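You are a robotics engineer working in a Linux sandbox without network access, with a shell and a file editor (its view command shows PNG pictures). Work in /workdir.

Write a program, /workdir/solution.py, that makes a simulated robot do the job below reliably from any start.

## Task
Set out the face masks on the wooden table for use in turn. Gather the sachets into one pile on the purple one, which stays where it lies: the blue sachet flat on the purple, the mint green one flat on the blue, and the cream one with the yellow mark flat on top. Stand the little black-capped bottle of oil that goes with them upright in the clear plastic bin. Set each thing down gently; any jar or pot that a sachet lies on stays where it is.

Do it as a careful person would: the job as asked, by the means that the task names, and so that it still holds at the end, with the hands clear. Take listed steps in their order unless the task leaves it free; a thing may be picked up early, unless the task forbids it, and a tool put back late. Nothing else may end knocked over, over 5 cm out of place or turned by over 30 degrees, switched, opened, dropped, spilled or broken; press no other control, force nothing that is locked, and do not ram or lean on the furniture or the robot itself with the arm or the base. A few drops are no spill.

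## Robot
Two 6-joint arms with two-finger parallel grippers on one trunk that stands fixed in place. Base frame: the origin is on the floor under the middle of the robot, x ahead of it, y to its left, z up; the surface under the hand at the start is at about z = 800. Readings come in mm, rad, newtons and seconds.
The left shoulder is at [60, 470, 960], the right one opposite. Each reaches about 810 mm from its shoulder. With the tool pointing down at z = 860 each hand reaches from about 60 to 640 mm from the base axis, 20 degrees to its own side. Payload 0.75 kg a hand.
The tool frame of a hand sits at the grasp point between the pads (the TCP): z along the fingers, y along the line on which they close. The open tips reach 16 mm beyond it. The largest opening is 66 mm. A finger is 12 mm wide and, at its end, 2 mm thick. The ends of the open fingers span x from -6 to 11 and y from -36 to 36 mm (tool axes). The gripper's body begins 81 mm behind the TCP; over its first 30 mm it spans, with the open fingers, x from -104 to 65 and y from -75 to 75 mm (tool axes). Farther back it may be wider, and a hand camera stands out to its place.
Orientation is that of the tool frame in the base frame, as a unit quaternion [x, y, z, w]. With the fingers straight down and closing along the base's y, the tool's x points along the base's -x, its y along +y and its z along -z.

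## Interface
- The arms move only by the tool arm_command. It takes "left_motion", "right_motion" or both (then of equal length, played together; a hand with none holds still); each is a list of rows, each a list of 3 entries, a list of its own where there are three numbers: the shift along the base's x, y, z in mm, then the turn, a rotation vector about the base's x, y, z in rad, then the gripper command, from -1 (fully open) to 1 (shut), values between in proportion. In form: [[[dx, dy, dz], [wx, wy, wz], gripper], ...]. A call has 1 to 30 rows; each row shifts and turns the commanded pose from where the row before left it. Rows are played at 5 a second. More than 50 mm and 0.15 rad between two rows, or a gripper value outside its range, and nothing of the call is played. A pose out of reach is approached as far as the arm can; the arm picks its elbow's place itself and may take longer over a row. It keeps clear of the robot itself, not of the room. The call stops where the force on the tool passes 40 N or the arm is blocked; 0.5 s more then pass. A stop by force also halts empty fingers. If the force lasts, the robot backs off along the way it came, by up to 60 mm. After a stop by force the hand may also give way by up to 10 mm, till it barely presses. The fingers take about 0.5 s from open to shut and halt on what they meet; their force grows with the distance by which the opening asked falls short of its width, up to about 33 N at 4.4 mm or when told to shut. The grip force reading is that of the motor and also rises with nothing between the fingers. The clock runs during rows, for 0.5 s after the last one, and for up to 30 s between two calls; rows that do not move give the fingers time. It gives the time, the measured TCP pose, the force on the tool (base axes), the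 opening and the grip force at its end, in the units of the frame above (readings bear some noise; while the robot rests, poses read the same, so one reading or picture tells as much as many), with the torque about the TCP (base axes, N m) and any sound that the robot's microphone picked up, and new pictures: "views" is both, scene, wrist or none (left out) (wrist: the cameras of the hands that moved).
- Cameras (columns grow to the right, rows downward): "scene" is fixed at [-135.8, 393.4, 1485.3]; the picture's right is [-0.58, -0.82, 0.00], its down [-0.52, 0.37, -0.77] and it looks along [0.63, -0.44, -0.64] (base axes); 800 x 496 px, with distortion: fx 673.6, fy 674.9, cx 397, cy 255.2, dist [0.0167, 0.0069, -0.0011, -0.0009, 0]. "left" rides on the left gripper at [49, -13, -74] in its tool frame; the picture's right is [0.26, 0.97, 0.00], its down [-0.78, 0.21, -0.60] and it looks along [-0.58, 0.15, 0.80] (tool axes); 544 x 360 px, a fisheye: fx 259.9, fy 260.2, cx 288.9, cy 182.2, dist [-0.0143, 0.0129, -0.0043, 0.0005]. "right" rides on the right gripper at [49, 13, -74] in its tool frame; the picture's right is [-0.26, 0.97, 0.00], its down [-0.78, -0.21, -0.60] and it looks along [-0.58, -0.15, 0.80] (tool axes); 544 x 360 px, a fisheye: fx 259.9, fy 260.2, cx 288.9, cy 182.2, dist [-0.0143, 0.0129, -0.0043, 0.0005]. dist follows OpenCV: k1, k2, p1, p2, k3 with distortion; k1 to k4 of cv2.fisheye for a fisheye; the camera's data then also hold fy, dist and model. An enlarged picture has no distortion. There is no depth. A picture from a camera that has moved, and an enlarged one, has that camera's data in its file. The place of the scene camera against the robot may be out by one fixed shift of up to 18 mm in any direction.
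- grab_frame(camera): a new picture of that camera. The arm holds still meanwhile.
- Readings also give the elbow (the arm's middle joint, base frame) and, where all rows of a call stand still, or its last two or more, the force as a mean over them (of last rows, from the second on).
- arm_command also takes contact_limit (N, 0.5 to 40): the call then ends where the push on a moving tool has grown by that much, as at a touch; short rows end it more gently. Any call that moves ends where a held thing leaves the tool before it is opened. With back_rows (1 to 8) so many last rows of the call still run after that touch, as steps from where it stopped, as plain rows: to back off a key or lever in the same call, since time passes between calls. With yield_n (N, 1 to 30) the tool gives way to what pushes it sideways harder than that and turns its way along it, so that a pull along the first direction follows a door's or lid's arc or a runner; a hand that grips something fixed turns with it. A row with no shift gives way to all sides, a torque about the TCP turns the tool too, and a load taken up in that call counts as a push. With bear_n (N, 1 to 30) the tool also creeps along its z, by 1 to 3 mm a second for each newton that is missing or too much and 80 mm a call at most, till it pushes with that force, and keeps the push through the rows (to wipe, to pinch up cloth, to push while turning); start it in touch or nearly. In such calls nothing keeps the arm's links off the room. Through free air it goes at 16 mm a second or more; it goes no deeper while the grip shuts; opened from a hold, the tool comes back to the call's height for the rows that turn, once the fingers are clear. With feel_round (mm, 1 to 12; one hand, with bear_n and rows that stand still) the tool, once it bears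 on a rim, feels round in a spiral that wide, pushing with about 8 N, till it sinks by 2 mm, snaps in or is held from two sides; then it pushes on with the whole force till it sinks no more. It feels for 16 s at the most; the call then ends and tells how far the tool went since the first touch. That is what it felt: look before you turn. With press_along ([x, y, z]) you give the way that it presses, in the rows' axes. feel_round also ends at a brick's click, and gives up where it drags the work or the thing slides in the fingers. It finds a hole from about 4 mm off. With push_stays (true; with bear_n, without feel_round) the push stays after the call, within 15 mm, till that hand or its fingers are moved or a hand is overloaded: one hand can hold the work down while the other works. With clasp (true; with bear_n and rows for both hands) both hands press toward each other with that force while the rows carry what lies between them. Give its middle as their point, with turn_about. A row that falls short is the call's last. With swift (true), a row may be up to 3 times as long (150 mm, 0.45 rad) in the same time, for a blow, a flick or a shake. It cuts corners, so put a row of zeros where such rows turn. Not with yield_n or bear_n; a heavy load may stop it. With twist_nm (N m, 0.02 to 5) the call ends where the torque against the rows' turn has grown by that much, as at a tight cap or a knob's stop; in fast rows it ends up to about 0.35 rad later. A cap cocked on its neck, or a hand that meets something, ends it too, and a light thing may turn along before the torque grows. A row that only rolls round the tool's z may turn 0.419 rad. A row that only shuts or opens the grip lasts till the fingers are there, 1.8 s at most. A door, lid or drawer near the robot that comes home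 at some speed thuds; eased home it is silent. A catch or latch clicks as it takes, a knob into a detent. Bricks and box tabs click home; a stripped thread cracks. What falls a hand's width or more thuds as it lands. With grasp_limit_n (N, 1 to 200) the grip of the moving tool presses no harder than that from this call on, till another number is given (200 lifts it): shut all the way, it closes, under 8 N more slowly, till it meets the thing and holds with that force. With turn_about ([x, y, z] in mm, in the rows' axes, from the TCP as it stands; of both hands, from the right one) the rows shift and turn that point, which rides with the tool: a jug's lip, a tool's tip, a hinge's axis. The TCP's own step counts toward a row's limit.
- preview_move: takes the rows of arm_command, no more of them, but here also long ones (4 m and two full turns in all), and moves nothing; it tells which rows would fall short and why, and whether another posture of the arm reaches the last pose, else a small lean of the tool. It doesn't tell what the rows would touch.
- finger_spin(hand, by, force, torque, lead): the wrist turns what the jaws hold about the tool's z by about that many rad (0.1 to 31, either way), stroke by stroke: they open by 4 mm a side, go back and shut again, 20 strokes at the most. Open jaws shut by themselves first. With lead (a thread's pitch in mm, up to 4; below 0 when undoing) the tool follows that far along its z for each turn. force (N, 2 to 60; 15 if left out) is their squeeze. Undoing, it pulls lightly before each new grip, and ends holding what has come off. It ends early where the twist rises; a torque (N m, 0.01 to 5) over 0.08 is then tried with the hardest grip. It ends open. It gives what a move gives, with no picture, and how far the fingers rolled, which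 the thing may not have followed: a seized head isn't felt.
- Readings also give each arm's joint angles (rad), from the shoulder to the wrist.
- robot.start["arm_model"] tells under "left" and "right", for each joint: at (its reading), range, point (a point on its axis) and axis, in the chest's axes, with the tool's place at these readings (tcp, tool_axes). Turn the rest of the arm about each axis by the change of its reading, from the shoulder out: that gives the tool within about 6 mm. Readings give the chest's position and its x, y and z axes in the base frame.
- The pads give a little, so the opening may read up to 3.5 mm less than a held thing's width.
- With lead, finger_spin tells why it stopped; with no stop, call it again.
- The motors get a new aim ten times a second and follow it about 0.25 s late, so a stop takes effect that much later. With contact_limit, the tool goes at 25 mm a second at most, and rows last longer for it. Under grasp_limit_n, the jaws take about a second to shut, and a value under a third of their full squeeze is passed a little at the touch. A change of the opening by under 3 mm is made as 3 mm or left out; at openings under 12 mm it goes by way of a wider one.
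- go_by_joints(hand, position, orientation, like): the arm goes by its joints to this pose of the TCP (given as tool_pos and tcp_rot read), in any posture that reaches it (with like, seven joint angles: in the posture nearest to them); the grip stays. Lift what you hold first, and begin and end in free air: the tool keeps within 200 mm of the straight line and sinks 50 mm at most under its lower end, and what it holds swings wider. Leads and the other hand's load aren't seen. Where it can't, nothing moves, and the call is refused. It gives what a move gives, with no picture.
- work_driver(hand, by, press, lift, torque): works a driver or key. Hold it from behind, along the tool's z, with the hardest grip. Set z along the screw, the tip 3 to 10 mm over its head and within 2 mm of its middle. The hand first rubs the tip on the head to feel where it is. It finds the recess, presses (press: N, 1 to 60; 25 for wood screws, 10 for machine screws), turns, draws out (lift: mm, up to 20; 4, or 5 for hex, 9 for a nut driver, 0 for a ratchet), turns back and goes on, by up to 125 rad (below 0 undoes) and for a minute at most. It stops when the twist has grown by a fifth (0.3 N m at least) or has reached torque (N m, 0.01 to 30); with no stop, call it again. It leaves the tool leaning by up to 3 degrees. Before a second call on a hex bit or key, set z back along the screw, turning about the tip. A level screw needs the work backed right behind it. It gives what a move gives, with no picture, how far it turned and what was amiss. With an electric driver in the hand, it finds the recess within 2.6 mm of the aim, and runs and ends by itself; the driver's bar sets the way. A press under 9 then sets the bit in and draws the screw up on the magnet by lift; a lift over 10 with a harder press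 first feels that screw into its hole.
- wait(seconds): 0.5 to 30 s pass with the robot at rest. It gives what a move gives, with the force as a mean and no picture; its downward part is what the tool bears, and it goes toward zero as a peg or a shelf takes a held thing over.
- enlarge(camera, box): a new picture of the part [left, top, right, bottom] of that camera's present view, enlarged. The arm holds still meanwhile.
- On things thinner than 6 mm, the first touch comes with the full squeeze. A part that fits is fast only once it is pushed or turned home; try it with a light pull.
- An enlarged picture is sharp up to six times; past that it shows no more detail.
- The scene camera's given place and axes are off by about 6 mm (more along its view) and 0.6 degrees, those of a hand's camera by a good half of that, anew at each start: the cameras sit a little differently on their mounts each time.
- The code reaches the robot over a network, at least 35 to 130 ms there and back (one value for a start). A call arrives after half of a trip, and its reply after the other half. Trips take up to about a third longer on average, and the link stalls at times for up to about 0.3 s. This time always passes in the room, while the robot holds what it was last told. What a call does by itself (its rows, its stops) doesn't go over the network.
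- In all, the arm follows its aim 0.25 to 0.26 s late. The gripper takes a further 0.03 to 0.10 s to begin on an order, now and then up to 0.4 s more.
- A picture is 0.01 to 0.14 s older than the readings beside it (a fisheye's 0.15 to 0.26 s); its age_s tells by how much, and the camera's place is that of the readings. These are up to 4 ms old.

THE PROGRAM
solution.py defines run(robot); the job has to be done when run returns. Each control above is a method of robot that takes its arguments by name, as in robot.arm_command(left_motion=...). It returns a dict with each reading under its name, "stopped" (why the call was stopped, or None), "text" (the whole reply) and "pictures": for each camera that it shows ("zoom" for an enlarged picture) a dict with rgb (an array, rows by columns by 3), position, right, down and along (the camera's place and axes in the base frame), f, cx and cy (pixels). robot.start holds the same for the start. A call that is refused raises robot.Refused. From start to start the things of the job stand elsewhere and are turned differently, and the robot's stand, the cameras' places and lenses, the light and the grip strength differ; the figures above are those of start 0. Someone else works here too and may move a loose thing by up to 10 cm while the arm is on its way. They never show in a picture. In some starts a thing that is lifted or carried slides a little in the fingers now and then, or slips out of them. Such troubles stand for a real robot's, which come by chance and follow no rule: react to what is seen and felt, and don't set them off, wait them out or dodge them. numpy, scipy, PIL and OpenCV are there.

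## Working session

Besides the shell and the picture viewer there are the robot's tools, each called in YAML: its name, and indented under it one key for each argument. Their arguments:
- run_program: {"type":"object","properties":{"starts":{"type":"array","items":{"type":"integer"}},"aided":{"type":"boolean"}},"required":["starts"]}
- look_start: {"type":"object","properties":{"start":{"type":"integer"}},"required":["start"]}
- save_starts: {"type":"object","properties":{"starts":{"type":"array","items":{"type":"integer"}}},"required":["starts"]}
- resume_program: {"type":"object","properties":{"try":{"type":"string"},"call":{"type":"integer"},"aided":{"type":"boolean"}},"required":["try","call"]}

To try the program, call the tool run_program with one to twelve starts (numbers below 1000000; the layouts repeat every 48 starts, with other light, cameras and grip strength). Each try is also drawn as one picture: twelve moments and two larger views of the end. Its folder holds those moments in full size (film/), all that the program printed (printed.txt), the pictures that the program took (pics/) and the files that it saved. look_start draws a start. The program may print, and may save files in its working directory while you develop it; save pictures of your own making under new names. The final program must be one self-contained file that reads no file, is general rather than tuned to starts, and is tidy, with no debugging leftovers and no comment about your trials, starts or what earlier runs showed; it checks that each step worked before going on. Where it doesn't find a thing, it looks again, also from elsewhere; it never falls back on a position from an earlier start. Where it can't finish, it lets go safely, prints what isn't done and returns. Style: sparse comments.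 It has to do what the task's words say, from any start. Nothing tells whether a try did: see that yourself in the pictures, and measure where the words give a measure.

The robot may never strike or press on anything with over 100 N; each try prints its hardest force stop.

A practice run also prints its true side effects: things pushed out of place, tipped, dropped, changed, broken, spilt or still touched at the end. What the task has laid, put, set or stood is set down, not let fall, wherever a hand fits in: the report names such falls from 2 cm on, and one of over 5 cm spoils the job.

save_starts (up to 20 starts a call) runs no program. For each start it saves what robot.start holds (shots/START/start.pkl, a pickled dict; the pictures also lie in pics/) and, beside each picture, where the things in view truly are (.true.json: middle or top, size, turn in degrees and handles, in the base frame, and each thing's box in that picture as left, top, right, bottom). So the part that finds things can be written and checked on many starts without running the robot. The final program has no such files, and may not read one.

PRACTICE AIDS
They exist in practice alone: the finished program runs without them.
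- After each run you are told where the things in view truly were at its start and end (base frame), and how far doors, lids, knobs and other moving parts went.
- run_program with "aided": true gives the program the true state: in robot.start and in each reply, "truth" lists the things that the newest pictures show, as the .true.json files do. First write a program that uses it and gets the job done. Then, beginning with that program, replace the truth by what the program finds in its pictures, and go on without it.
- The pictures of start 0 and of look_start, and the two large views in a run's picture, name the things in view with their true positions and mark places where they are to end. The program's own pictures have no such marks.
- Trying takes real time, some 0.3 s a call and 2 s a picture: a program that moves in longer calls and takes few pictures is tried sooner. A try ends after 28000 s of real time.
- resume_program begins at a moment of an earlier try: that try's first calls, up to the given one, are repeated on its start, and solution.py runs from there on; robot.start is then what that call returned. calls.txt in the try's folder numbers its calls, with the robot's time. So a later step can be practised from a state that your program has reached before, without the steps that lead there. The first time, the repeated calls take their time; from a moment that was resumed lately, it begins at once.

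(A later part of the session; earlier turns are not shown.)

```bash
cd /workdir; wc src/*.py; cat src/a_geom.py src/b_arm.py
```

```text
  129   602  4172 src/a_geom.py
  174   955  8233 src/b_arm.py
  194  1318 10808 src/c_vision.py
   80   379  3585 src/c_world.py
   85   474  3872 src/c_x_search.py
  365  2438 18098 src/d_plan.py
  386  1680 17355 src/e_job.py
 1413  7846 66123 total
"""Piles the face mask sachets on the purple one and stands the oil bottle in the clear bin."""
import re
from collections import namedtuple
from contextlib import suppress
from functools import partial
from itertools import product

import cv2
import numpy as np
from scipy.spatial.transform import Rotation

# Sizes of the things, in mm. A thing's place is [x, y, z, yaw of its long side].
TABLE = 800.
SACHET = np.array([79., 57.5, 2.5])
STAND_HEIGHTS = (0., 53., 95.)
STAND_RADIUS = 37.
BOTTLE_RADIUS, BOTTLE_HEIGHT = 16., 83.
CAP_RADIUS, CAP_HEIGHT = 12., 18.
BIN, BIN_FLOOR = np.array([103., 73., 37.5]), 3.
ORDER = ('purple', 'blue', 'mint', 'cream')

UP = np.array([0., 0., 1.])
DEG = np.pi / 180


class Trouble(Exception):
    """A step did not go as planned."""


def turn(vector):
    return Rotation.from_rotvec(vector).as_matrix()


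def turn_of(matrix):
    return Rotation.from_matrix(matrix).as_rotvec()


def about(axis, angle):
    i, j = (axis + 1) % 3, (axis + 2) % 3
    matrix = np.zeros(np.shape(angle) + (3, 3))
    matrix[..., axis, axis] = 1
    matrix[..., i, i] = matrix[..., j, j] = np.cos(angle)
    matrix[..., j, i] = np.sin(angle)
    matrix[..., i, j] = -np.sin(angle)
    return matrix


def level(angle):
    return np.array([np.cos(angle), np.sin(angle), 0.])


def wrap(angle, period=2 * np.pi):
    return (angle + period / 2) % period - period / 2


def norm(vector):
    return np.linalg.norm(vector, axis=-1)


def placed(place, points):
    return points @ about(2, place[3]).T + place[:3]


# ---------------------------------------------------------------- kinematics

UPPER_ARM, ELBOW_SKEW, FOREARM, HAND, TIP = 305.85, .1959, 300., 199.8, 15.
LOW = np.array([-3.054, -1.815, .035, -3.054, 0., -3.054])
HIGH = np.array([3.054, 1.2217, 2.75, 3.054, 2.199, 3.054])
SHOULDER = {'left': np.array([60., 470., 960.]), 'right': np.array([60., -470., 960.])}
SENSE = {'left': np.array([-1., 1, 1, -1, 1, -1]), 'right': np.ones(6)}
OUTWARD = {'left': 1, 'right': -1}


def links(side, joints):
    q = (joints * SENSE[side]).T
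    waist = about(2, q[0])
    elbow = SHOULDER[side] + UPPER_ARM * (waist @ about(1, q[1] + ELBOW_SKEW))[..., 2]
    forearm = waist @ about(1, q[1] + q[2])
    return elbow, elbow + FOREARM * forearm[..., 2], forearm @ about(2, q[3]) @ about(1, q[4]) @ about(2, q[5])


def forward(side, joints):
    _, wrist, axes = links(side, joints)
    return wrist + HAND * axes[..., 2], axes


def inverse(side, tcp, axes):
    """Joint angles for tool poses, and the wrist's distance from the shoulder."""
    wrist = tcp - HAND * axes[..., 2] - SHOULDER[side]
    x, y, z = wrist.T
    span = norm(wrist)
    bend = np.arccos(np.clip((span ** 2 - UPPER_ARM ** 2 - FOREARM ** 2) / (2 * UPPER_ARM * FOREARM), -1, 1))
    raised = np.arctan2(np.hypot(x, y), z) - np.arctan2(FOREARM * np.sin(bend), UPPER_ARM + FOREARM * np.cos(bend))
    waist = np.arctan2(y, x)
    m = np.swapaxes(about(2, waist) @ about(1, raised + bend), -1, -2) @ axes
    q = [waist, raised - ELBOW_SKEW, bend + ELBOW_SKEW, np.arctan2(m[..., 1, 2], m[..., 0, 2]),
         np.arccos(np.clip(m[..., 2, 2], -1, 1)), np.arctan2(m[..., 2, 1], -m[..., 2, 0])]
    return np.stack(q, -1) * SENSE[side], span


# A waypoint is [x, y, z of the fingertips' middle, heading, pitch below level, opening].
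# A hold tells which hand is meant and how it is rolled about its fingers.
Hold = namedtuple('Hold', 'side roll')


def waypoint(tip, heading, pitch, opening):
    return np.array([*tip, heading, pitch, opening], float)


def shifted(point, shift):
    return point + np.r_[shift, 0, 0, 0]


def opened(way, opening):
    return way * [1, 1, 1, 1, 1, 0] + [0, 0, 0, 0, 0, opening]


def poses(hold, way):
    axes = about(2, way[..., 3]) @ about(1, np.pi / 2 + way[..., 4]) @ about(2, hold.roll)
    return way[..., :3] - TIP * axes[..., 2], axes


def refine(way, step, swing):
    way = np.asarray(way)
    points = [way[:1]]
    for a, b in zip(way, way[1:]):
        count = int(max(norm(b[:3] - a[:3]) / step, np.abs(b[3:5] - a[3:5]).max() / swing)) + 1
        points.append(np.linspace(a, b, count + 1)[1:])
    return np.concatenate(points)


# ---------------------------------------------------------------- moving an arm

# The opening that holds a sachet lightly; under the full squeeze it would twist in the fingers.
PINCH = 1.6


class Arm:
    """One arm. Its joints truly stand `offsets` beyond their readings, and the hand a further `slack` away."""

    def __init__(self, robot, side):
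        self.robot, self.side, self.reading = robot, side, robot.start
        self.offsets, self.slack, self.opening = np.zeros(6), np.zeros(3), 66.
        self.forget_aim()

    def forget_aim(self):
        self.aim, self.trend, self.bias, self.anchored = self.read_pose(), np.zeros(6), np.zeros(6), False

    def anchor(self):
        """Rows count from the commanded pose, which only a move by the joints makes known exactly."""
        tcp, axes = self.read_pose()
        inward = -level(bearing(self.side, tcp))
        for goal in (tcp + 20 * UP, tcp + 10 * UP + 20 * inward, tcp + 35 * inward, tcp):
            with suppress(self.robot.Refused):
                self.reading = self.robot.go_by_joints(
                    hand=self.side, position=goal.tolist(), orientation=Rotation.from_matrix(axes).as_quat().tolist(),
                    like=self.read('joint angles').tolist())
                self.aim, self.anchored = (goal, axes), True
                return

    def read(self, name):
        return np.array(self.reading[f'{self.side}_{name}'], float)

    def read_pose(self):
        return self.read('tool_pos'), Rotation.from_quat(self.read('tcp_rot')).as_matrix()

    def true_pose(self):
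        tcp, axes = forward(self.side, self.joints + self.offsets)
        return tcp + self.slack, axes

    def point(self, hold):
        """The waypoint at which the hand is."""
        tcp, axes = self.true_pose()
        _, across, along = (axes @ about(2, -hold.roll)).T
        heading = np.arctan2(-across[0], across[1])
        return waypoint(tcp + TIP * along, heading, np.arctan2(-along[2], along @ level(heading)), self.opening)

    @property
    def joints(self):
        return np.delete(self.read('joint angles'), 2)

    def lag(self, q):
        """How far friction and weight leave each joint from its command, given the way it last moved."""
        elbow, wrist, axes = links(self.side, q)
        weight = (wrist + 80 * axes[:, 2] - [SHOULDER[self.side], elbow]) @ level(q[0] * SENSE[self.side][0])
        rising = np.array([-3.3, .022 * weight[0] - 6, 0, -4, -4, -4])
        falling = np.array([2.5, .09 * weight[0], .036 * weight[1] + 5, 2.5, 2.5, 2.5])
        return (rising * (1 + self.trend) + falling * (1 - self.trend)) / 2000 + self.bias

    def play(self, aims):
        """Leads the command through a list of (tcp, axes, opening)."""
        steps, rows, (tcp, axes) = [], [], self.aim
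        for goal, goal_axes, opening in aims:
            shift, swing = goal - tcp, turn_of(goal_axes @ axes.T)
            count = int(max(norm(shift) / 48, norm(swing) / .145)) + 1
            steps += [(tcp + shift * t, turn(swing * t) @ axes, opening) for t in np.arange(1, count + 1) / count]
            rows += [[(shift / count).tolist(), (swing / count).tolist(), float(1 - opening / 33)]] * count
            tcp, axes = goal, goal_axes
        done = min(len(rows), 30)
        anchored, self.anchored = self.anchored, False
        self.reading = self.robot.arm_command(**{self.side + '_motion': rows[:done]})
        self.aim, self.opening, stop = steps[done - 1][:2], steps[done - 1][2], self.reading['stopped']
        # A pad of a light pinch may lose touch for a moment, which the robot takes for a lost hold.
        unloaded = self.opening == PINCH and re.search(r'row (\d+).*left the tool', stop or '')
        if unloaded:
            self.aim, done = self.read_pose(), int(unloaded[1])
        elif stop or 'out of reach' in self.reading['text']:
            self.forget_aim()
            raise Trouble(f"the {self.side} arm stopped: {stop or 'out of reach'}")
        else:
            self.anchored = anchored
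        if steps[done:]:
            self.play(steps[done:])

    def follow(self, path, openings):
        aims, before = [], self.joints
        for q, opening in zip(path, openings):
            self.trend, before = np.clip(self.trend + (q - before) / .002, -1, 1), q
            aims.append((*forward(self.side, q - self.lag(q)), opening))
        self.play(aims)

    def settle(self, q):
        goal, goal_axes = forward(self.side, q)
        for _ in range(2):
            tcp, axes = forward(self.side, self.joints)
            if norm(tcp - goal) < 1.8 and norm(turn_of(axes @ goal_axes.T)) < .02:
                break
            miss = np.clip(self.joints - q, -.015, .015)
            self.bias += .7 * miss * (np.abs(self.trend) > .9)
            self.follow([q], [self.opening])

    def solve(self, hold, way):
        tcp, axes = poses(hold, way)
        joints, span = inverse(self.side, tcp - self.slack, axes)
        joints = joints - self.offsets
        joints[..., 2] = np.maximum(joints[..., 2], ELBOW_SKEW + .12)
        if span.max() > 606 or (joints < LOW).any() or (joints > HIGH).any():
            raise Trouble(f'the {self.side} arm cannot take up a planned pose')
        return joints

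    def go(self, hold, way, step=12., exact=False):
        """Goes along waypoints, the first being about where the hand is."""
        way = refine(way, step, step / 200)
        counts = np.abs(np.diff(self.solve(hold, way), axis=0)).max(1) // .12 + 1
        way = np.concatenate([way[:1]] + [np.linspace(a, b, int(n) + 1)[1:] for a, b, n in zip(way, way[1:], counts)])
        path = self.solve(hold, way)
        if np.abs(np.diff(np.r_[[self.joints], path], axis=0)).max() > .6:
            raise Trouble(f'the {self.side} wrist would have to flip')
        self.follow(path[1:], way[1:, 5])
        if exact:
            self.settle(path[-1])

    def swing(self, goal, opening, solids):
        """Goes by the joints, with the shoulder raised on the way as far as is needed to clear things."""
        if not self.anchored:
            self.anchor()
        count = int(np.abs(goal - self.joints).max() / .09) + 3
        straight, arch = np.linspace(self.joints, goal, count), np.sin(np.linspace(0, np.pi, count)) ** .6
        paths = [straight - np.outer(arch, [0, lift, 0, 0, 0, 0]) for lift in (.4, 0, .12, .25)]
        costs = [room_cost(self.side, path + self.offsets, np.full(count, 66.), solids, 45) for path in paths]
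        path = paths[np.argmin(np.add(costs, [.3, 0, .1, .2]))]
        self.bias[:], self.slack[:] = 0, 0
        self.follow(path[1:], np.linspace(self.opening, opening, count)[1:])

    def shift(self, vector, step):
        """Moves straight on from the last command, whatever the arm's lag."""
        (tcp, axes), count = self.aim, int(norm(vector) / step) + 1
        self.play([(tcp + vector * t, axes, self.opening) for t in np.arange(1, count + 1) / count])

    def grip(self, opening, rows=4):
        self.play([(*self.aim, value) for value in np.linspace(self.opening, opening, rows + 1)[1:]])

    def pinch(self):
        self.grip(PINCH, 1)
        self.pause()
        if self.read('width') > PINCH + 2:
            raise Trouble('the fingers have not closed on the sachet')

    def lower(self, hold, point, step=7.):
        """Goes down in steps to a little below a waypoint, or till the hand is held up; tells the height left."""
        last = self.point(hold)
        left = last[2] - point[2]
        for height in np.arange(left - step, -2 * step, -step):
            way = np.array([last, shifted(point, height * UP)])
            self.go(hold, way, step / 2)
            last, left = way[1], self.point(hold)[2] - point[2]
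            if left > height + 11:
                break
        return left

    def release(self):
        self.grip(self.read('width') + 2, 1)
        self.grip(58, 6)
        self.shift(130 * UP, 8)

    def pause(self, seconds=.5):
        self.reading = self.robot.wait(seconds=seconds)
        if self.reading['stopped']:
            self.forget_aim()

    def shoot(self):
        self.pause()
        return Shot(self.robot.grab_frame(camera=self.side)['pictures'][self.side], self)
```

```bash
cd /workdir; cat src/d_plan.py
```

```text
# ---------------------------------------------------------------- planning

Solid = namedtuple('Solid', 'place half radius hollow', defaults=(False,))
PLATFORM = Solid(np.array([-120., 0., 783., 0.]), np.array([300., 620., 50.]), 0.)


def box_skin(*spans, pitch=13.):
    axes = [np.linspace(a, b, int(abs(b - a) / pitch) + 2) for a, b in spans]
    grid = np.stack(np.meshgrid(*axes, indexing='ij'), -1)
    inner = np.zeros(grid.shape[:3], bool)
    inner[1:-1, 1:-1, 1:-1] = True
    return grid[~inner]


def body_skin(side):
    wrist = [[42 * np.cos(a), 42 * np.sin(a), z] for a in np.arange(16) * np.pi / 8 for z in range(-240, -140, 16)]
    return np.concatenate([box_skin((-23, 19), (-75, 75), (-99, -74)),
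                           box_skin((-113, -42), (-22, 22), (-137, -90)),
                           box_skin((-42, 10), (-26, 26), (-137, -99)),
                           box_skin((19, 63), -OUTWARD[side] * np.array([4, 29]), (-98, -74)), wrist])


def finger_skin():
    tip = np.array([[x, y, TIP] for x in (-6, 0, 6) for y in (0, 2)])
    root = np.array([[x, y, -48] for x in (-28, 0, 26) for y in (6, 26)])
    return np.concatenate([*np.linspace(tip, root, 7), root - 13 * UP, root - 26 * UP])


BODY = {side: body_skin(side) for side in SHOULDER}
FINGER = finger_skin()


def cylinder(centre, radius, height):
    return Solid(np.array([centre[0], centre[1], TABLE + height / 2, 0.]), np.array([radius, radius, height / 2]), radius)


def stand_under(place):
    return cylinder(place, STAND_RADIUS, place[2] - SACHET[2] - TABLE)


def slab(place):
    """A sachet, thickened downwards so that nothing planned slips through it."""
    return Solid(place - [0, 0, 10, 0], SACHET + 10 * UP, 8.)


def clearance(points, solids):
    points = points.reshape(-1, 3)
    points = points[points[:, 2] < TABLE + 150]
    least = 50.
    for solid in solids:
        local = np.abs((points - solid.place[:3]) @ about(2, solid.place[3]))
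        local = local[(local < solid.half + least).all(1)]
        if len(local):
            sideways = rim_distance(local, solid.half, solid.radius)
            if solid.hollow:
                sideways = np.abs(sideways + 3) - 3
            gaps = np.stack([sideways, local[:, 2] - solid.half[2]], 1)
            least = min(least, (norm(np.maximum(gaps, 0)) + np.minimum(gaps.max(1), 0)).min())
    return least


def squeeze(margin, least, ample, give=0.):
    """The cost of a margin: nothing when ample, 10 at the least, then steeply more for as far as things give."""
    return np.inf if margin < least - give else 10 * (max(ample - margin, 0) / (ample - least)) ** 2 + max(least - margin, 0)


def room_cost(side, joints, openings, solids, ample=22):
    elbow, wrist, axes = links(side, joints)
    tcp = wrist + HAND * axes[..., 2]
    finger = FINGER + np.multiply.outer(openings / 2, [0, 1, 0])[:, None]
    fingers = np.concatenate([finger, finger * [1, -1, 1]], 1) @ np.swapaxes(axes, 1, 2) + tcp[:, None]
    body = BODY[side] @ np.swapaxes(axes, 1, 2) + tcp[:, None]
    forearm = np.linspace(wrist, elbow, 8) - 40 * UP
    cost = squeeze(body[..., 2].min() - TABLE, 6, 16)
    if np.isfinite(cost):
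        cost += max(squeeze(clearance(part, solids), 4, ample, give) for part, give in ((body, 0), (forearm, 0), (fingers, 7)))
    return cost


def way_cost(hold, way, solids):
    way = refine(way, 20, .15)
    joints, span = inverse(hold.side, *poses(hold, way))
    if len(way) > 1 and np.abs(np.diff(joints, axis=0)).max() > 1.1:
        return np.inf
    cost = (squeeze(600 - span.max(), 0, 25) + squeeze(joints[:, 4].min(), .2, .45)
            + squeeze(min((joints - LOW).min(), (HIGH - joints).min()), .08, .25))
    return cost + room_cost(hold.side, joints, way[:, 5], solids) if np.isfinite(cost) else cost


def cheapest(options, count=1):
    """The best of (prior cost, function giving further cost and result), working out as few as possible."""
    found = []
    for prior, work_out in sorted(options, key=lambda option: option[0]):
        if len(found) >= count and prior >= found[count - 1][0]:
            break
        cost, result = work_out()
        if np.isfinite(cost):
            found = sorted(found + [(prior + cost, result)], key=lambda item: item[0])
    return found[:count]


def bearing(side, point):
    return np.arctan2(point[1] - SHOULDER[side][1], point[0] - SHOULDER[side][0])


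def within_reach(hold, point, span=575.):
    """The waypoint, drawn level towards the shoulder if the arm would be stretched there."""
    tcp, axes = poses(hold, point)
    wrist = tcp - HAND * axes[:, 2] - SHOULDER[hold.side]
    excess = norm(wrist[:2]) - np.sqrt(max(span ** 2 - wrist[2] ** 2, 0))
    return shifted(point, -max(excess, 0) * level(np.arctan2(wrist[1], wrist[0])))


def carry(hold, start, end, solids):
    """The cheaper way round from one raised waypoint to another: its cost and the whole turns added to the heading."""
    near = start[3] + wrap(end[3] - start[3])
    ways = []
    for heading in (near, near - 2 * np.pi * np.sign(near - start[3])):
        way = refine([start, np.r_[end[:3], heading, end[4:]]], 60, .4)
        way = np.array([start] + [within_reach(hold, point) for point in way[1:]])
        ways.append((way_cost(hold, way, solids) + .5 * abs(heading - start[3]), way))
    return min(ways, key=lambda item: item[0])


Grasp = namedtuple('Grasp', 'hold angle pitch hang draw')
Lay = namedtuple('Lay', 'turn pitch hang slide offset')
SHEET = np.stack(np.meshgrid(np.linspace(-79, 79, 14), np.linspace(-57.5, 57.5, 11), 0.), -1).reshape(-1, 3)
BITE, SLIP = 33., 3.


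def spans(angle):
    """On a line through a sachet's middle, how far the rim and the pinch lie behind, and the foremost point ahead."""
    shares = np.abs(level(angle)[:2]) + 1e-9
    rim = min(*SACHET[:2] / shares, 95)
    return rim, rim - BITE, (SACHET[:2] - 4) @ shares + 4


def draw_needed(angle, place, stand):
    """How far a sachet has to be drawn off its stand for a finger to fit under it by the whole bite."""
    draw = STAND_RADIUS + 2.5 - spans(angle)[1] - (stand - place)[:3] @ level(place[3] + angle)
    return draw if draw > 2 else 0.


def carry_height(grasp):
    return TABLE + 125 + sum(spans(grasp.angle)[1:])


def pinch_way(grasp, place, back):
    """Waypoints that put one finger under a sachet's rim, up to `back` from its middle, and raise the rim."""
    heading, rim = place[3] + grasp.angle, spans(grasp.angle)[0]
    ahead = level(heading)
    across = ahead * np.sin(grasp.pitch) + UP * np.cos(grasp.pitch)

    def lower_tip(forward, rise, opening):
        return waypoint(place[:3] + ahead * (forward - back) + UP * rise + across * opening / 2, heading, grasp.pitch, opening)

    inside = lower_tip(0, -8 - (rim - back) * np.tan(grasp.pitch - 5 * DEG) - .15 * (rim - SACHET[1]), 46)
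    return np.array([shifted(inside, -ahead * (rim - back + 12)), inside, lower_tip(-1.5, 2, 26), lower_tip(1, 16, 14)])


def grasp_way(grasp, place):
    """Waypoints from above to the first pinch (0 to 5), and on up till the sachet hangs."""
    heading, (_, back, front) = place[3] + grasp.angle, spans(grasp.angle)
    ahead, entry = level(heading), pinch_way(grasp, place, back + grasp.draw)
    pinch = place[:3] - ahead * (back + grasp.draw)
    tipped = waypoint(pinch + UP * .7 * (back + grasp.draw + STAND_RADIUS) + ahead * 14, heading, grasp.pitch + 16 * DEG, PINCH)
    hanging = waypoint(pinch + UP * (back + front + 36) + ahead * 20, heading, grasp.hang, PINCH)
    high = shifted(hanging, UP * max(carry_height(grasp) - hanging[2], 0))
    return np.array([within_reach(grasp.hold, shifted(entry[0], UP * 130 - ahead * 25)), shifted(entry[0], UP * 60 - ahead * 8),
                     *entry, tipped, within_reach(grasp.hold, hanging), within_reach(grasp.hold, high)])


def draw_way(grasp, place):
    """Waypoints that draw the pinched sachet back (0, 1), let it down (to 4) and take it more deeply."""
    back, draw = spans(grasp.angle)[1], -grasp.draw * level(place[3] + grasp.angle)
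    first, second = pinch_way(grasp, place, back + grasp.draw), pinch_way(grasp, place + np.r_[draw, 0], back)
    held = opened(first[3], PINCH)
    return np.array([held, shifted(held, 1.07 * draw - 6 * UP), shifted(first[2], draw), shifted(second[1], draw), *second[1:]])


def droop(pitch):
    return np.interp(pitch / DEG, (30, 40, 70, 85), (48, 55, 80, 90)) * DEG


def lay_way(grasp, lay, pile):
    """Waypoints that land the hanging sachet's far edge on the pile and swing it down flat, and its slope at each."""
    heading, (_, back, front) = pile[3] + lay.turn, spans(grasp.angle)
    ahead, steepest = level(heading), droop(lay.hang)
    far, free = pile[:3] + lay.offset + ahead * front + UP * 7, back + front + SLIP

    def at(slope, short, length=free):
        pitch = np.interp(slope, (30 * DEG, steepest), (lay.pitch, lay.hang))
        return waypoint(far - ahead * (short + length * np.cos(slope)) + UP * length * np.sin(slope), heading, pitch, PINCH)

    slopes = np.r_[np.linspace(steepest, 30 * DEG, 4), np.linspace(30 * DEG, np.arcsin(25 / free), 4)[1:]]
    shorts = lay.slide * np.array([1, 1, 1, 1, .3, 0, 0]) + np.array([1, 1, 1, 1, 2, 3, 4]) * lay.pitch * 1.5
    near = within_reach(grasp.hold, at(steepest, shorts[0], free + 55), 590)
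    high = within_reach(grasp.hold, shifted(near, UP * (carry_height(grasp) - near[2])))
    return np.array([high, near, *map(at, slopes, shorts)]), np.r_[steepest, steepest, slopes]


def release_way(hold, last):
    ahead, pitch = level(last[3]), last[4]
    loose = opened(shifted(last, 12 * (ahead * np.sin(pitch) + UP * np.cos(pitch))), 24)
    drawn = shifted(loose, -ahead * (BITE + 4) - 12 * UP)
    return np.array([last, loose, drawn, shifted(drawn, UP * 70 - ahead * 15), within_reach(hold, shifted(drawn, UP * 150 - ahead * 20))])


def sheet_points(grasp, way, slopes):
    grid = SHEET @ about(2, grasp.angle) + [spans(grasp.angle)[1], 0, 0]
    rows = refine(np.c_[way[:, :4], slopes], 15, .15)
    return grid @ np.swapaxes(about(2, rows[:, 3]) @ about(1, rows[:, 4]), 1, 2) + rows[:, None, :3]


def leeway(side, pile, solids):
    """Small shifts of a lay, away from what hems the pile in or towards the arm, and their costs."""
    angles = np.arange(16) * np.pi / 8
    ring = np.r_[pile[:2], TABLE + 50] + [42 * level(angle) for angle in angles]
    away = angles[np.argmax([clearance(ring + 20 * level(angle), solids) for angle in angles])]
    shifts = [(0, 0), (12, away), (20, away), (20, away - .8), (20, away + .8), (-13, bearing(side, pile))]
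    return [(length * level(angle), length ** 2 / 42) for length, angle in shifts]


def lay_options(grasp, pile, solids):
    def arc(lay):
        way, slopes = lay_way(grasp, lay, pile)
        cost = way_cost(grasp.hold, way[2:3], solids)
        if np.isfinite(cost):
            cost = squeeze(clearance(sheet_points(grasp, way, slopes), solids), 0, 18, 7)
        if np.isfinite(cost):
            cost += way_cost(grasp.hold, np.r_[way, release_way(grasp.hold, way[-1])[1:]], solids)
        return cost, lay

    def work_out(lay):
        found = []
        if np.isfinite(way_cost(grasp.hold, release_way(grasp.hold, lay_way(grasp, lay, pile)[0][-1])[:3], solids)):
            found = cheapest([(slide / 4.5 + 1.5 * (hang < 60 * DEG), partial(arc, lay._replace(hang=hang, slide=slide)))
                              for hang, slide in product({68 * DEG, lay.pitch + DEG}, (0, 20, 45))])
        return found[0] if found else (np.inf, None)

    options, side = [], grasp.hold.side
    for aside, (pitch, strain), (offset, shift_cost) in product(
            range(-100, 101, 10), ((38, 0), (47, .5), (57, 2), (67, 7)), leeway(side, pile, solids)):
        lay = Lay(bearing(side, pile) + aside * DEG - pile[3], pitch * DEG, pitch * DEG, 0, offset)
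        askew = abs(wrap(lay.turn - grasp.angle, np.pi)) / DEG
        options.append((.12 * min(askew, 50) + strain + shift_cost, partial(work_out, lay)))
    return options


def plan_lay(grasp, pile, solids):
    found = cheapest(lay_options(grasp, pile, solids))
    if not found:
        raise Trouble('there is no way to lay the sachet on the pile')
    return found[0][1]


def plan_sachet(place, stand, pile, around_place, around_pile, failed):
    def grasps(hold, angle):
        def work_out(grasp):
            way = np.r_[grasp_way(grasp, place)[:6], draw_way(grasp, place), grasp_way(grasp, place)[6:]]
            return way_cost(hold, way, around_place) + squeeze(BITE - grasp.draw, 11, 17), grasp

        return [(abs(pitch - 20) / 4 + (70 - hang) / 12,
                 partial(work_out, Grasp(hold, turned, pitch * DEG, hang * DEG, draw_needed(turned, place, stand))))
                for turned, pitch, hang in product((angle, angle + np.pi), (16, 20, 24, 29, 34), (70, 55, 42))]

    def work_out(hold, angle):
        best = np.inf, None
        takes = cheapest(grasps(hold, angle), 4)
        lays = cheapest(lay_options(takes[0][1], pile, around_pile), 4) if takes else []
        for (take_cost, grasp), (lay_cost, lay) in product(takes, lays):
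            if take_cost + lay_cost < best[0]:
                cost = carry(hold, grasp_way(grasp, place)[-1], lay_way(grasp, lay, pile)[0][0], around_pile)[0]
                best = min(best, (take_cost + lay_cost + cost, (grasp, lay)), key=lambda item: item[0])
        return best

    angles = {90: 0, 78: 2, 102: 2, 66: 4, 114: 4, 0: 4, 14: 6, 166: 6, 36: 7, 144: 7}
    options = []
    for side, camera, (angle, prior) in product(SHOULDER, (1, -1), angles.items()):
        hold, angle = Hold(side, -camera * OUTWARD[side] * np.pi / 2), angle * DEG
        repeats = sum(old.hold == hold and abs(wrap(old.angle - angle, np.pi)) < 5 * DEG for old in failed)
        options.append((prior + (camera < 0) + 6 * repeats, partial(work_out, hold, angle)))
    found = cheapest(options)
    if not found:
        raise Trouble('there is no way to take the sachet to the pile')
    return found[0][1]


Reach = namedtuple('Reach', 'hold heading pitch offset')
ON_THE_SPOT = np.zeros((1, 3))
IN_THE_BIN = np.array([[x, y, 0.] for x in (0, -25, 25, -50, 50) for y in (0, -25, 25)])


def bottle_way(reach, place, slanted=False):
    """Waypoints down, or along the fingers, to where they are round a bottle standing at an offset from a place."""
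    along = level(reach.heading) * np.cos(reach.pitch) - UP * np.sin(reach.pitch)
    height = 28 + 12 * np.cos(reach.pitch)
    grip = waypoint(placed(place, reach.offset) + height * UP + TIP * along, reach.heading, reach.pitch, 58)
    near, far = (-85 * along, 30 * UP - 140 * along) if slanted else (90 * UP, 160 * UP)
    return np.array([within_reach(reach.hold, shifted(grip, far)), shifted(grip, near), grip])


def reach_options(hold, pitch, place, offsets, solids, slanted):
    def work_out(reach):
        return way_cost(hold, np.r_[bottle_way(reach, place, slanted), bottle_way(reach, place)[1::-1]], solids), reach

    ahead = bearing(hold.side, place)
    return [(abs(aside) / 25 + norm(offset) / 8, partial(work_out, Reach(hold, ahead + aside * DEG, pitch, offset)))
            for aside, offset in product(range(-90, 91, 15), offsets)]


def plan_put(take, goal, offsets, solids):
    found = cheapest(reach_options(take.hold, take.pitch, goal, offsets, solids, False))
    if not found:
        raise Trouble('there is no way to set the bottle down')
    return found[0][1]


def plan_bottle(foot, goal, offsets, solids, failed=()):
    """The cost of taking the bottle to a goal, and how to reach for it."""
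    def work_out(hold, pitch):
        takes = cheapest(reach_options(hold, pitch, foot, ON_THE_SPOT, solids, True))
        puts = cheapest(reach_options(hold, pitch, goal, offsets, solids, False)) if takes else []
        if not puts:
            return np.inf, None
        (take_cost, take), (put_cost, put) = takes[0], puts[0]
        cost = carry(hold, bottle_way(take, foot)[0], bottle_way(put, goal)[0], solids)[0]
        repeats = sum(old.hold == hold and old.pitch == pitch for old in failed)
        return take_cost + put_cost + cost + 6 * repeats, take

    found = cheapest([((85 - pitch) / 8 + roll, partial(work_out, Hold(side, roll), pitch * DEG))
                      for side, roll, pitch in product(SHOULDER, (0, np.pi), (85, 72, 60, 50, 40))])
    return found[0] if found else (np.inf, None)


def plan_relay(foot, goal, spots, solids, failed):
    """The cost, the first hand's reach and a free spot at which it can leave the bottle for the other hand."""
    def work_out(spot):
        cost, reach = plan_bottle(foot, spot, ON_THE_SPOT, solids, failed)
        if np.isfinite(cost):
            cost += plan_bottle(spot, goal, IN_THE_BIN, solids)[0]
        return cost, (reach, spot)

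    room = np.array([clearance(spot + [[0, 0, 5], [0, 0, 45]], solids) for spot in spots])
    spots, room = spots[room > 38], room[room > 38]
    stretch = np.maximum(*(norm(spots - shoulder) for shoulder in SHOULDER.values()))
    ranked = spots[np.argsort(stretch - 4 * room)[:40:4]]
    found = cheapest([(5 * rank, partial(work_out, np.r_[spot, 0])) for rank, spot in enumerate(ranked)])
    return (found[0][0], *found[0][1]) if found else (np.inf, None, None)


def viewpoints(side, target, distance):
    """The cost, side and joint angles of postures in which a hand's camera has the target in clear view."""
    hold, found = Hold(side, 0), []
    for pitch, aside, farther in product((88, 76, 64, 52), (0, 35, -35), (0, 50, 100)):
        point = waypoint(np.zeros(3), bearing(side, target) + aside * DEG, pitch * DEG, 66)
        axes = poses(hold, point)[1]
        sight = axes @ [-.22, 0, .975]
        point[:3] = target - sight * (distance + farther) - axes @ [49, -13 * OUTWARD[side], -74 - TIP]
        if point[2] > TABLE + 150:
            cost = way_cost(hold, point[None], ()) + (88 - pitch) / 6 + abs(aside) / 12 + farther / 20
            found.append((cost, side, inverse(side, *poses(hold, point))[0]))
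    return [view for view in found if np.isfinite(view[0])]
```

```bash
cd /workdir; cat src/e_job.py
```

```text
# ---------------------------------------------------------------- the job

OVERVIEW = ((400, 220), (570, 170), (420, -10), (380, -150), (510, -170))
WIDER = ((300, 80), (640, 20), (330, 340), (560, 350), (330, -280), (720, 200), (450, 480), (470, -320))
TRIES = 4
PILED = 45.


class Job:
    def __init__(self, robot):
        self.world, self.shots, self.hints, self.stands, self.piled = World(), [], {}, {}, ['purple']
        self.arms = {side: Arm(robot, side) for side in SHOULDER}
        self.out, self.load, self.bin_checked, self.failed = set(SHOULDER), None, False, []
        self.failures = Trouble, robot.Refused

    def solids(self, without=None):
        world = self.world
        solids = [PLATFORM] + [stand for name, stand in self.stands.items() if name != without]
        for name, place in world.sachets.items():
            if name != without and (name not in self.piled or without == 'bottle'):
                solids += [slab(place), stand_under(place)]
        if 'bottle' in world.known and without != 'bottle':
            solids.append(cylinder(world['bottle'], BOTTLE_RADIUS, BOTTLE_HEIGHT))
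        if 'bin' in world.known:
            solids.append(Solid(world['bin'], BIN, 16., without == 'bottle'))
        return solids

    def park(self, side):
        rest = waypoint([290, 540 * OUTWARD[side], 1090], 15 * DEG * OUTWARD[side], 80 * DEG, 66)
        self.arms[side].swing(inverse(side, *poses(Hold(side, 0), rest))[0], 66, self.solids())
        self.out.discard(side)

    def use(self, side):
        for other in self.out - {side}:
            self.park(other)
        self.out.add(side)
        return self.arms[side]

    def begin(self, hold, point):
        """Brings an empty hand to the raised first point of a way."""
        arm = self.use(hold.side)
        arm.swing(arm.solve(hold, point[None])[0], point[5], self.solids())
        return arm

    def convey(self, point):
        """Brings the laden hand to a raised point."""
        hold = self.load.hold
        arm = self.arms[hold.side]
        arm.slack[:] = 0
        if not arm.anchored:
            arm.anchor()
        arm.go(hold, carry(hold, arm.point(hold), opened(point, arm.opening), self.solids())[1], 20)
        if self.bottle_lost():
            raise Trouble('the bottle has left the fingers')
        return arm

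    def bottle_lost(self):
        return isinstance(self.load, Reach) and self.arms[self.load.hold.side].read('width') < 8

    # ---- looking

    def identify(self, shot, name):
        """Looks for a sachet all over a picture."""
        low = name in self.piled
        heights = TABLE + SACHET[2] + np.array([2 * SACHET[2] * self.piled.index(name)] if low else STAND_HEIGHTS)
        doubt, slack = [30, 30, .5 if low else 20, .4], shot.slack
        for score, place in search_sachet(shot, name, heights, self.world.sachets):
            if score < .25:
                return
            self.hints[name] = max(self.hints.get(name, (0,)), (score, *place[:3]))
            trial = self.world.copy()
            trial.put(name, place, doubt)
            fitting = trial.update(shot, list(trial.sachets))[name]
            sure = score > .45 and abs(trial[name][2] - place[2]) < 10 and shot.bounds(name, trial.sachets, fitting, not low)
            shot.slack = slack
            shot.calibrate(self.world[shot.side])
            if sure:
                self.world.put(name, trial[name], doubt)
                return

    def forget(self, name):
        self.hints[name] = (.3, *self.world[name][:3])
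        self.world.known.discard(name)

    def look(self, arm, watch=None, seek=(), doubtful=False):
        """Takes a picture into the estimate, and tells how much of a watched sachet's outline fits, shifted or not."""
        shot = arm.shoot()
        shot.calibrate(self.world[arm.side])
        if isinstance(self.load, Grasp):
            point = arm.point(self.load.hold)
            blank(shot.clear, shot.pixels(sheet_points(self.load, point[None], droop(point[4:5]))), 12)
        self.world.aim(shot)
        for name in seek:
            if name not in self.world.known:
                self.identify(shot, name)
        worlds = [self.world]
        if watch in self.world.known:
            worlds.append(self.world.copy())
            worlds[1].put(watch, self.world[watch], [15, 15, 3, .2])
        fits, first = [], shot.slack
        for world in worlds:
            shot.slack = first
            shot.calibrate(world[arm.side])
            fits.append((len(world.update(shot, list(world.sachets)).get(watch, ())), shot.slack))
        moved = fits[-1][0] > 1.15 * fits[0][0] + 6
        self.world, (count, shot.slack) = worlds[moved], fits[moved]
        shot.calibrate(self.world[arm.side])
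        arm.offsets, arm.slack = self.world[arm.side][:6], shot.slack[:3].copy()
        self.shots.append(shot)
        if watch in self.world.known and not doubtful and shot.denies(watch, self.world.sachets):
            self.forget(watch)
        if watch not in self.world.known:
            return 0.
        return count / max(shot.shows(placed(self.world[watch], EDGE), self.world.sachets, watch).sum(), 40)

    def view(self, target, distance=340., choice=0, **options):
        """Looks at a point with the handiest camera, or with the laden hand's from somewhere above."""
        if self.load:
            hold = self.load.hold
            here = self.arms[hold.side].point(hold)
            spot = target[:2] + (60 * level(2.4 * choice) - 40 * level(here[3]))[:2]
            return self.look(self.convey(within_reach(hold, np.r_[spot, here[2:]])), **options)
        views = [(cost + 3 * (side not in self.out), side, joints)
                 for side in SHOULDER for cost, side, joints in viewpoints(side, np.array(target, float), distance)]
        if not views:
            return 0.
        _, side, joints = sorted(views, key=lambda view: view[0])[choice % len(views)]
        arm = self.use(side)
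        arm.swing(joints - arm.offsets, 66, self.solids())
        return self.look(arm, **options)

    def recent(self, count):
        for shot in self.shots[-count:]:
            shot.calibrate(self.world[shot.side])
        return self.shots[-count:]

    def find_sachet(self, name):
        spots = iter(OVERVIEW + WIDER)
        for attempt in range(18):
            if name in self.world.known:
                return
            hint = self.hints.pop(name, None)
            if hint and attempt % 4 < 3:
                self.view(hint[1:], 380, 3 * (attempt % 4) + attempt // 4, seek=[name])
            else:
                self.view([*next(spots, OVERVIEW[0]), TABLE + 30], 400, seek=[name])
        if name not in self.world.known:
            raise Trouble(f'the {name} sachet is not to be seen')

    def check_sachet(self, name):
        if name in self.world.known and self.view(self.world[name][:3], 300, watch=name) < .4:
            self.forget(name)
        self.find_sachet(name)

    def find_bottle(self):
        """Looks round where the bottle last stood, then farther, till two views agree."""
        last, found = self.world['bottle'], [self.world['bottle']]
        for attempt in range(12):
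            spot = found[-1][:2] + 70 * (attempt > 1) * level(2.4 * attempt)[:2]
            self.view([*spot, TABLE + 70], 300, attempt)
            score, place = search_bottle(self.recent(1), self.world.sachets, around(last, 130 if attempt < 6 else 400))
            if score > .62:
                if min(norm(place - other) for other in found) < 10:
                    self.world.put_beside('bottle', place)
                    return
                found.append(place)
        raise Trouble('the bottle is not to be seen standing')

    def find_bin(self):
        """Looks at the bin from three places at a time till it shows twice in the same place."""
        for attempt in range(4):
            for step, offset in enumerate(([0, 0, 0], [45, 45, 0], [0, -60, 0])):
                self.view(self.world['bin'][:3] + offset, 300, 2 * attempt + step)
            last, place = self.world['bin'], search_bin(self.recent(3), self.world.sachets, around(self.world['bin'], 140))[1]
            self.world.put_beside('bin', place)
            if norm((place - last)[:2]) < 14 and abs(wrap(place[3] - last[3], np.pi)) < 8 * DEG:
                return
        raise Trouble('the bin is not to be made out')

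    def survey(self):
        self.use('left')
        for spot in OVERVIEW:
            self.view([*spot, TABLE + 30], 400, seek=ORDER)
        for name in ORDER:
            with suppress(Trouble):
                self.find_sachet(name)
        shots = self.recent(len(self.shots))
        self.world.put_beside('bottle', search_bottle(shots, self.world.sachets)[1])
        self.world.put_beside('bin', search_bin(shots, self.world.sachets)[1])

    # ---- the sachets

    def pile(self, count):
        """Where the lowest `count` sachets take the next: between the middles of the first and the last."""
        first, last = self.world[self.piled[0]], self.world[self.piled[count - 1]]
        return np.r_[(first[:2] + last[:2]) / 2, TABLE + SACHET[2] * (2 * count - 1), first[3]]

    def pick(self, name, grasp):
        def way():
            return grasp_way(grasp, self.world[name])

        arm, hold = self.begin(grasp.hold, way()[0]), grasp.hold
        for step, least in enumerate((.4, .25)):
            if self.look(arm, watch=name) < least:
                self.forget(name)
                raise Trouble(f'the {name} sachet is not where it was')
            arm.go(hold, way()[step:step + 2], exact=step > 0)
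        self.look(arm)
        take, draw = way(), draw_way(grasp, self.world[name])
        self.stands.setdefault(name, stand_under(self.world[name]))
        self.forget(name)
        arm.go(hold, take[2:4], 8, exact=True)
        arm.go(hold, take[3:6], 4)
        if grasp.draw:
            arm.pinch()
            arm.go(hold, draw[:2], 4)
            arm.go(hold, draw[1:5], 4, exact=True)
            arm.go(hold, draw[4:], 4)
        arm.pinch()
        self.load = grasp
        arm.go(hold, opened(take[5:], PINCH))

    def lay(self, name, lay):
        def way():
            return lay_way(grasp, lay, self.pile(len(self.piled)))[0]

        grasp, beneath = self.load, self.piled[-1]
        arm, hold = self.convey(way()[0]), grasp.hold
        for step in range(2):
            self.look(arm, watch=beneath, doubtful=beneath != 'purple')
            if beneath not in self.world.known:
                raise Trouble('the pile is not where it was')
            arm.go(hold, way()[1:] if step else way()[:2], 8 if step else 12, exact=step > 0)
        away, pile = release_way(hold, way()[-1]), self.pile(len(self.piled))
        self.load = None
        self.piled.append(name)
        self.world.put(name, pile + [0, 0, 2 * SACHET[2], lay.turn - grasp.angle], [12, 12, 1, .15])
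        arm.go(hold, away[:2], 6)
        arm.go(hold, away[1:3], 5)
        arm.go(hold, away[2:], 15)

    def stack(self, name):
        if name not in self.piled:
            self.find_sachet(self.piled[-1])
            pile = self.pile(len(self.piled))
            if self.load:
                lay = plan_lay(self.load, pile, self.solids())
            else:
                self.find_sachet(name)
                place, solids = self.world[name], self.solids(name)
                stand = self.stands.get(name, stand_under(place))
                grasp, lay = plan_sachet(place, stand.place, pile, solids, solids + [stand], self.failed)
                self.failed.append(grasp)
                self.pick(name, grasp)
            self.lay(name, lay)
        self.check_sachet(name)
        miss = norm((self.world[name] - self.world[self.piled[-2]])[:2])
        if miss > PILED:
            raise Trouble(f'the {name} sachet lies {miss:.0f} mm off the pile')

    # ---- the bottle

    def bin_floor(self):
        return self.world['bin'] + [0, 0, BIN_FLOOR - BIN[2], 0]

    def take_bottle(self, reach):
        arm, hold = self.begin(reach.hold, bottle_way(reach, self.world['bottle'], True)[0]), reach.hold
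        for step in range(2):
            self.look(arm)
            score, place = search_bottle(self.recent(1), self.world.sachets, around(self.world['bottle'], 20))
            if score < .38:
                raise Trouble('the bottle is not where it was')
            self.world.put_beside('bottle', place)
            arm.go(hold, bottle_way(reach, place, True)[step:step + 2], 8, exact=True)
        arm.grip(2 * BOTTLE_RADIUS + 6)
        arm.grip(0)
        arm.pause()
        if not 2 * BOTTLE_RADIUS - 4.5 < arm.read('width') < 2 * BOTTLE_RADIUS + 3:
            arm.grip(58, 6)
            raise Trouble('the fingers are not well round the bottle')
        self.load = reach
        arm.go(hold, opened(bottle_way(reach, place)[::-1], 0), 10)

    def put_bottle(self, goal, offsets):
        """Sets the bottle down by touch, as it may have slid in the fingers."""
        hold, reach = self.load.hold, plan_put(self.load, goal, offsets, self.solids('bottle'))
        way = opened(bottle_way(reach, goal), 0)
        arm = self.convey(way[0])
        self.look(arm)
        if offsets is IN_THE_BIN and not self.bin_checked:
            self.bin_checked = True
            if norm((search_bin(self.recent(1), self.world.sachets, around(goal, 140))[1] - goal)[:2]) > 16:
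                self.find_bin()
                return self.put_bottle(self.bin_floor(), offsets)
        arm.go(hold, way[:2], 8)
        if arm.lower(hold, way[2]) > 58 or self.bottle_lost():
            raise Trouble('the bottle found no footing')
        self.world.put_beside('bottle', np.r_[placed(goal, reach.offset)[:2], TABLE, 0])
        self.load = None
        arm.release()

    def stand_bottle(self):
        self.bin_checked = False
        self.find_bin()
        if self.load:
            self.put_bottle(self.bin_floor(), IN_THE_BIN)
        for _ in range(3):
            self.find_bottle()
            foot, goal, solids = self.world['bottle'], self.bin_floor(), self.solids('bottle')
            if rim_distance((foot - goal)[:3] @ about(2, goal[3]), BIN, 16) < -BOTTLE_RADIUS:
                return
            cost, reach = plan_bottle(foot, goal, IN_THE_BIN, solids, self.failed)
            ways = [(cost, reach, goal, IN_THE_BIN)]
            if cost > 22:
                spots = bare_table(self.recent(len(self.shots)), self.world.sachets)
                ways.append((*plan_relay(foot, goal, spots, solids, self.failed), ON_THE_SPOT))
            _, reach, goal, offsets = min(ways, key=lambda way: way[0])
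            if reach is None:
                raise Trouble('there is no way to take the bottle to the bin')
            self.failed.append(reach)
            self.take_bottle(reach)
            self.failed.pop()
            self.put_bottle(goal, offsets)
        raise Trouble('the bottle has not come to stand in the bin')

    # ---- setbacks

    def back_off(self):
        if self.bottle_lost():
            self.load = None
        for side in self.out:
            arm = self.arms[side]
            tcp, axes = arm.true_pose()
            height = carry_height(self.load) if isinstance(self.load, Grasp) else TABLE + 190
            if tcp[2] < height - 20:
                with suppress(*self.failures):
                    if not self.load:
                        arm.grip(max(arm.opening, 14))
                        arm.shift(-70 * axes[:, 2], 6)
                    arm.shift((height + 15 - arm.true_pose()[0][2]) * UP, 10)

    def let_go(self):
        """Sets down what is held: the bottle where it stood, a sachet over the pile."""
        hold = self.load.hold
        arm, home = self.arms[hold.side], self.world['purple' if isinstance(self.load, Grasp) else 'bottle']
        with suppress(*self.failures):
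            self.convey(within_reach(hold, np.r_[home[:2], arm.point(hold)[2:]]))
        with suppress(*self.failures):
            here = arm.point(hold)
            arm.lower(hold, shifted(here, (TABLE + 15 - here[2]) * UP))
        self.load = None
        with suppress(*self.failures):
            arm.release()

    def attempt(self, step, *arguments):
        """Tries a step a few times, and tells whether it was done."""
        self.failed = []
        for _ in range(TRIES):
            try:
                step(*arguments)
                return True
            except self.failures as trouble:
                print('Setback:', trouble)
                self.back_off()
        if self.load:
            self.let_go()
        return False

    def do(self):
        """Returns what is left undone."""
        undone, ready = [], self.attempt(self.survey)
        for name in ORDER[1:]:
            if undone or not (ready and self.attempt(self.stack, name)):
                undone.append(f'the {name} sachet is not on the pile')
        if not (ready and self.attempt(self.stand_bottle)):
            undone.append('the bottle does not stand in the bin')
        for side in list(self.out):
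            self.attempt(self.park, side)
        return undone


def run(robot):
    undone = Job(robot).do()
    print('Not done: ' + '; '.join(undone) if undone else 'Done: the sachets are piled and the bottle stands in the bin.')
```

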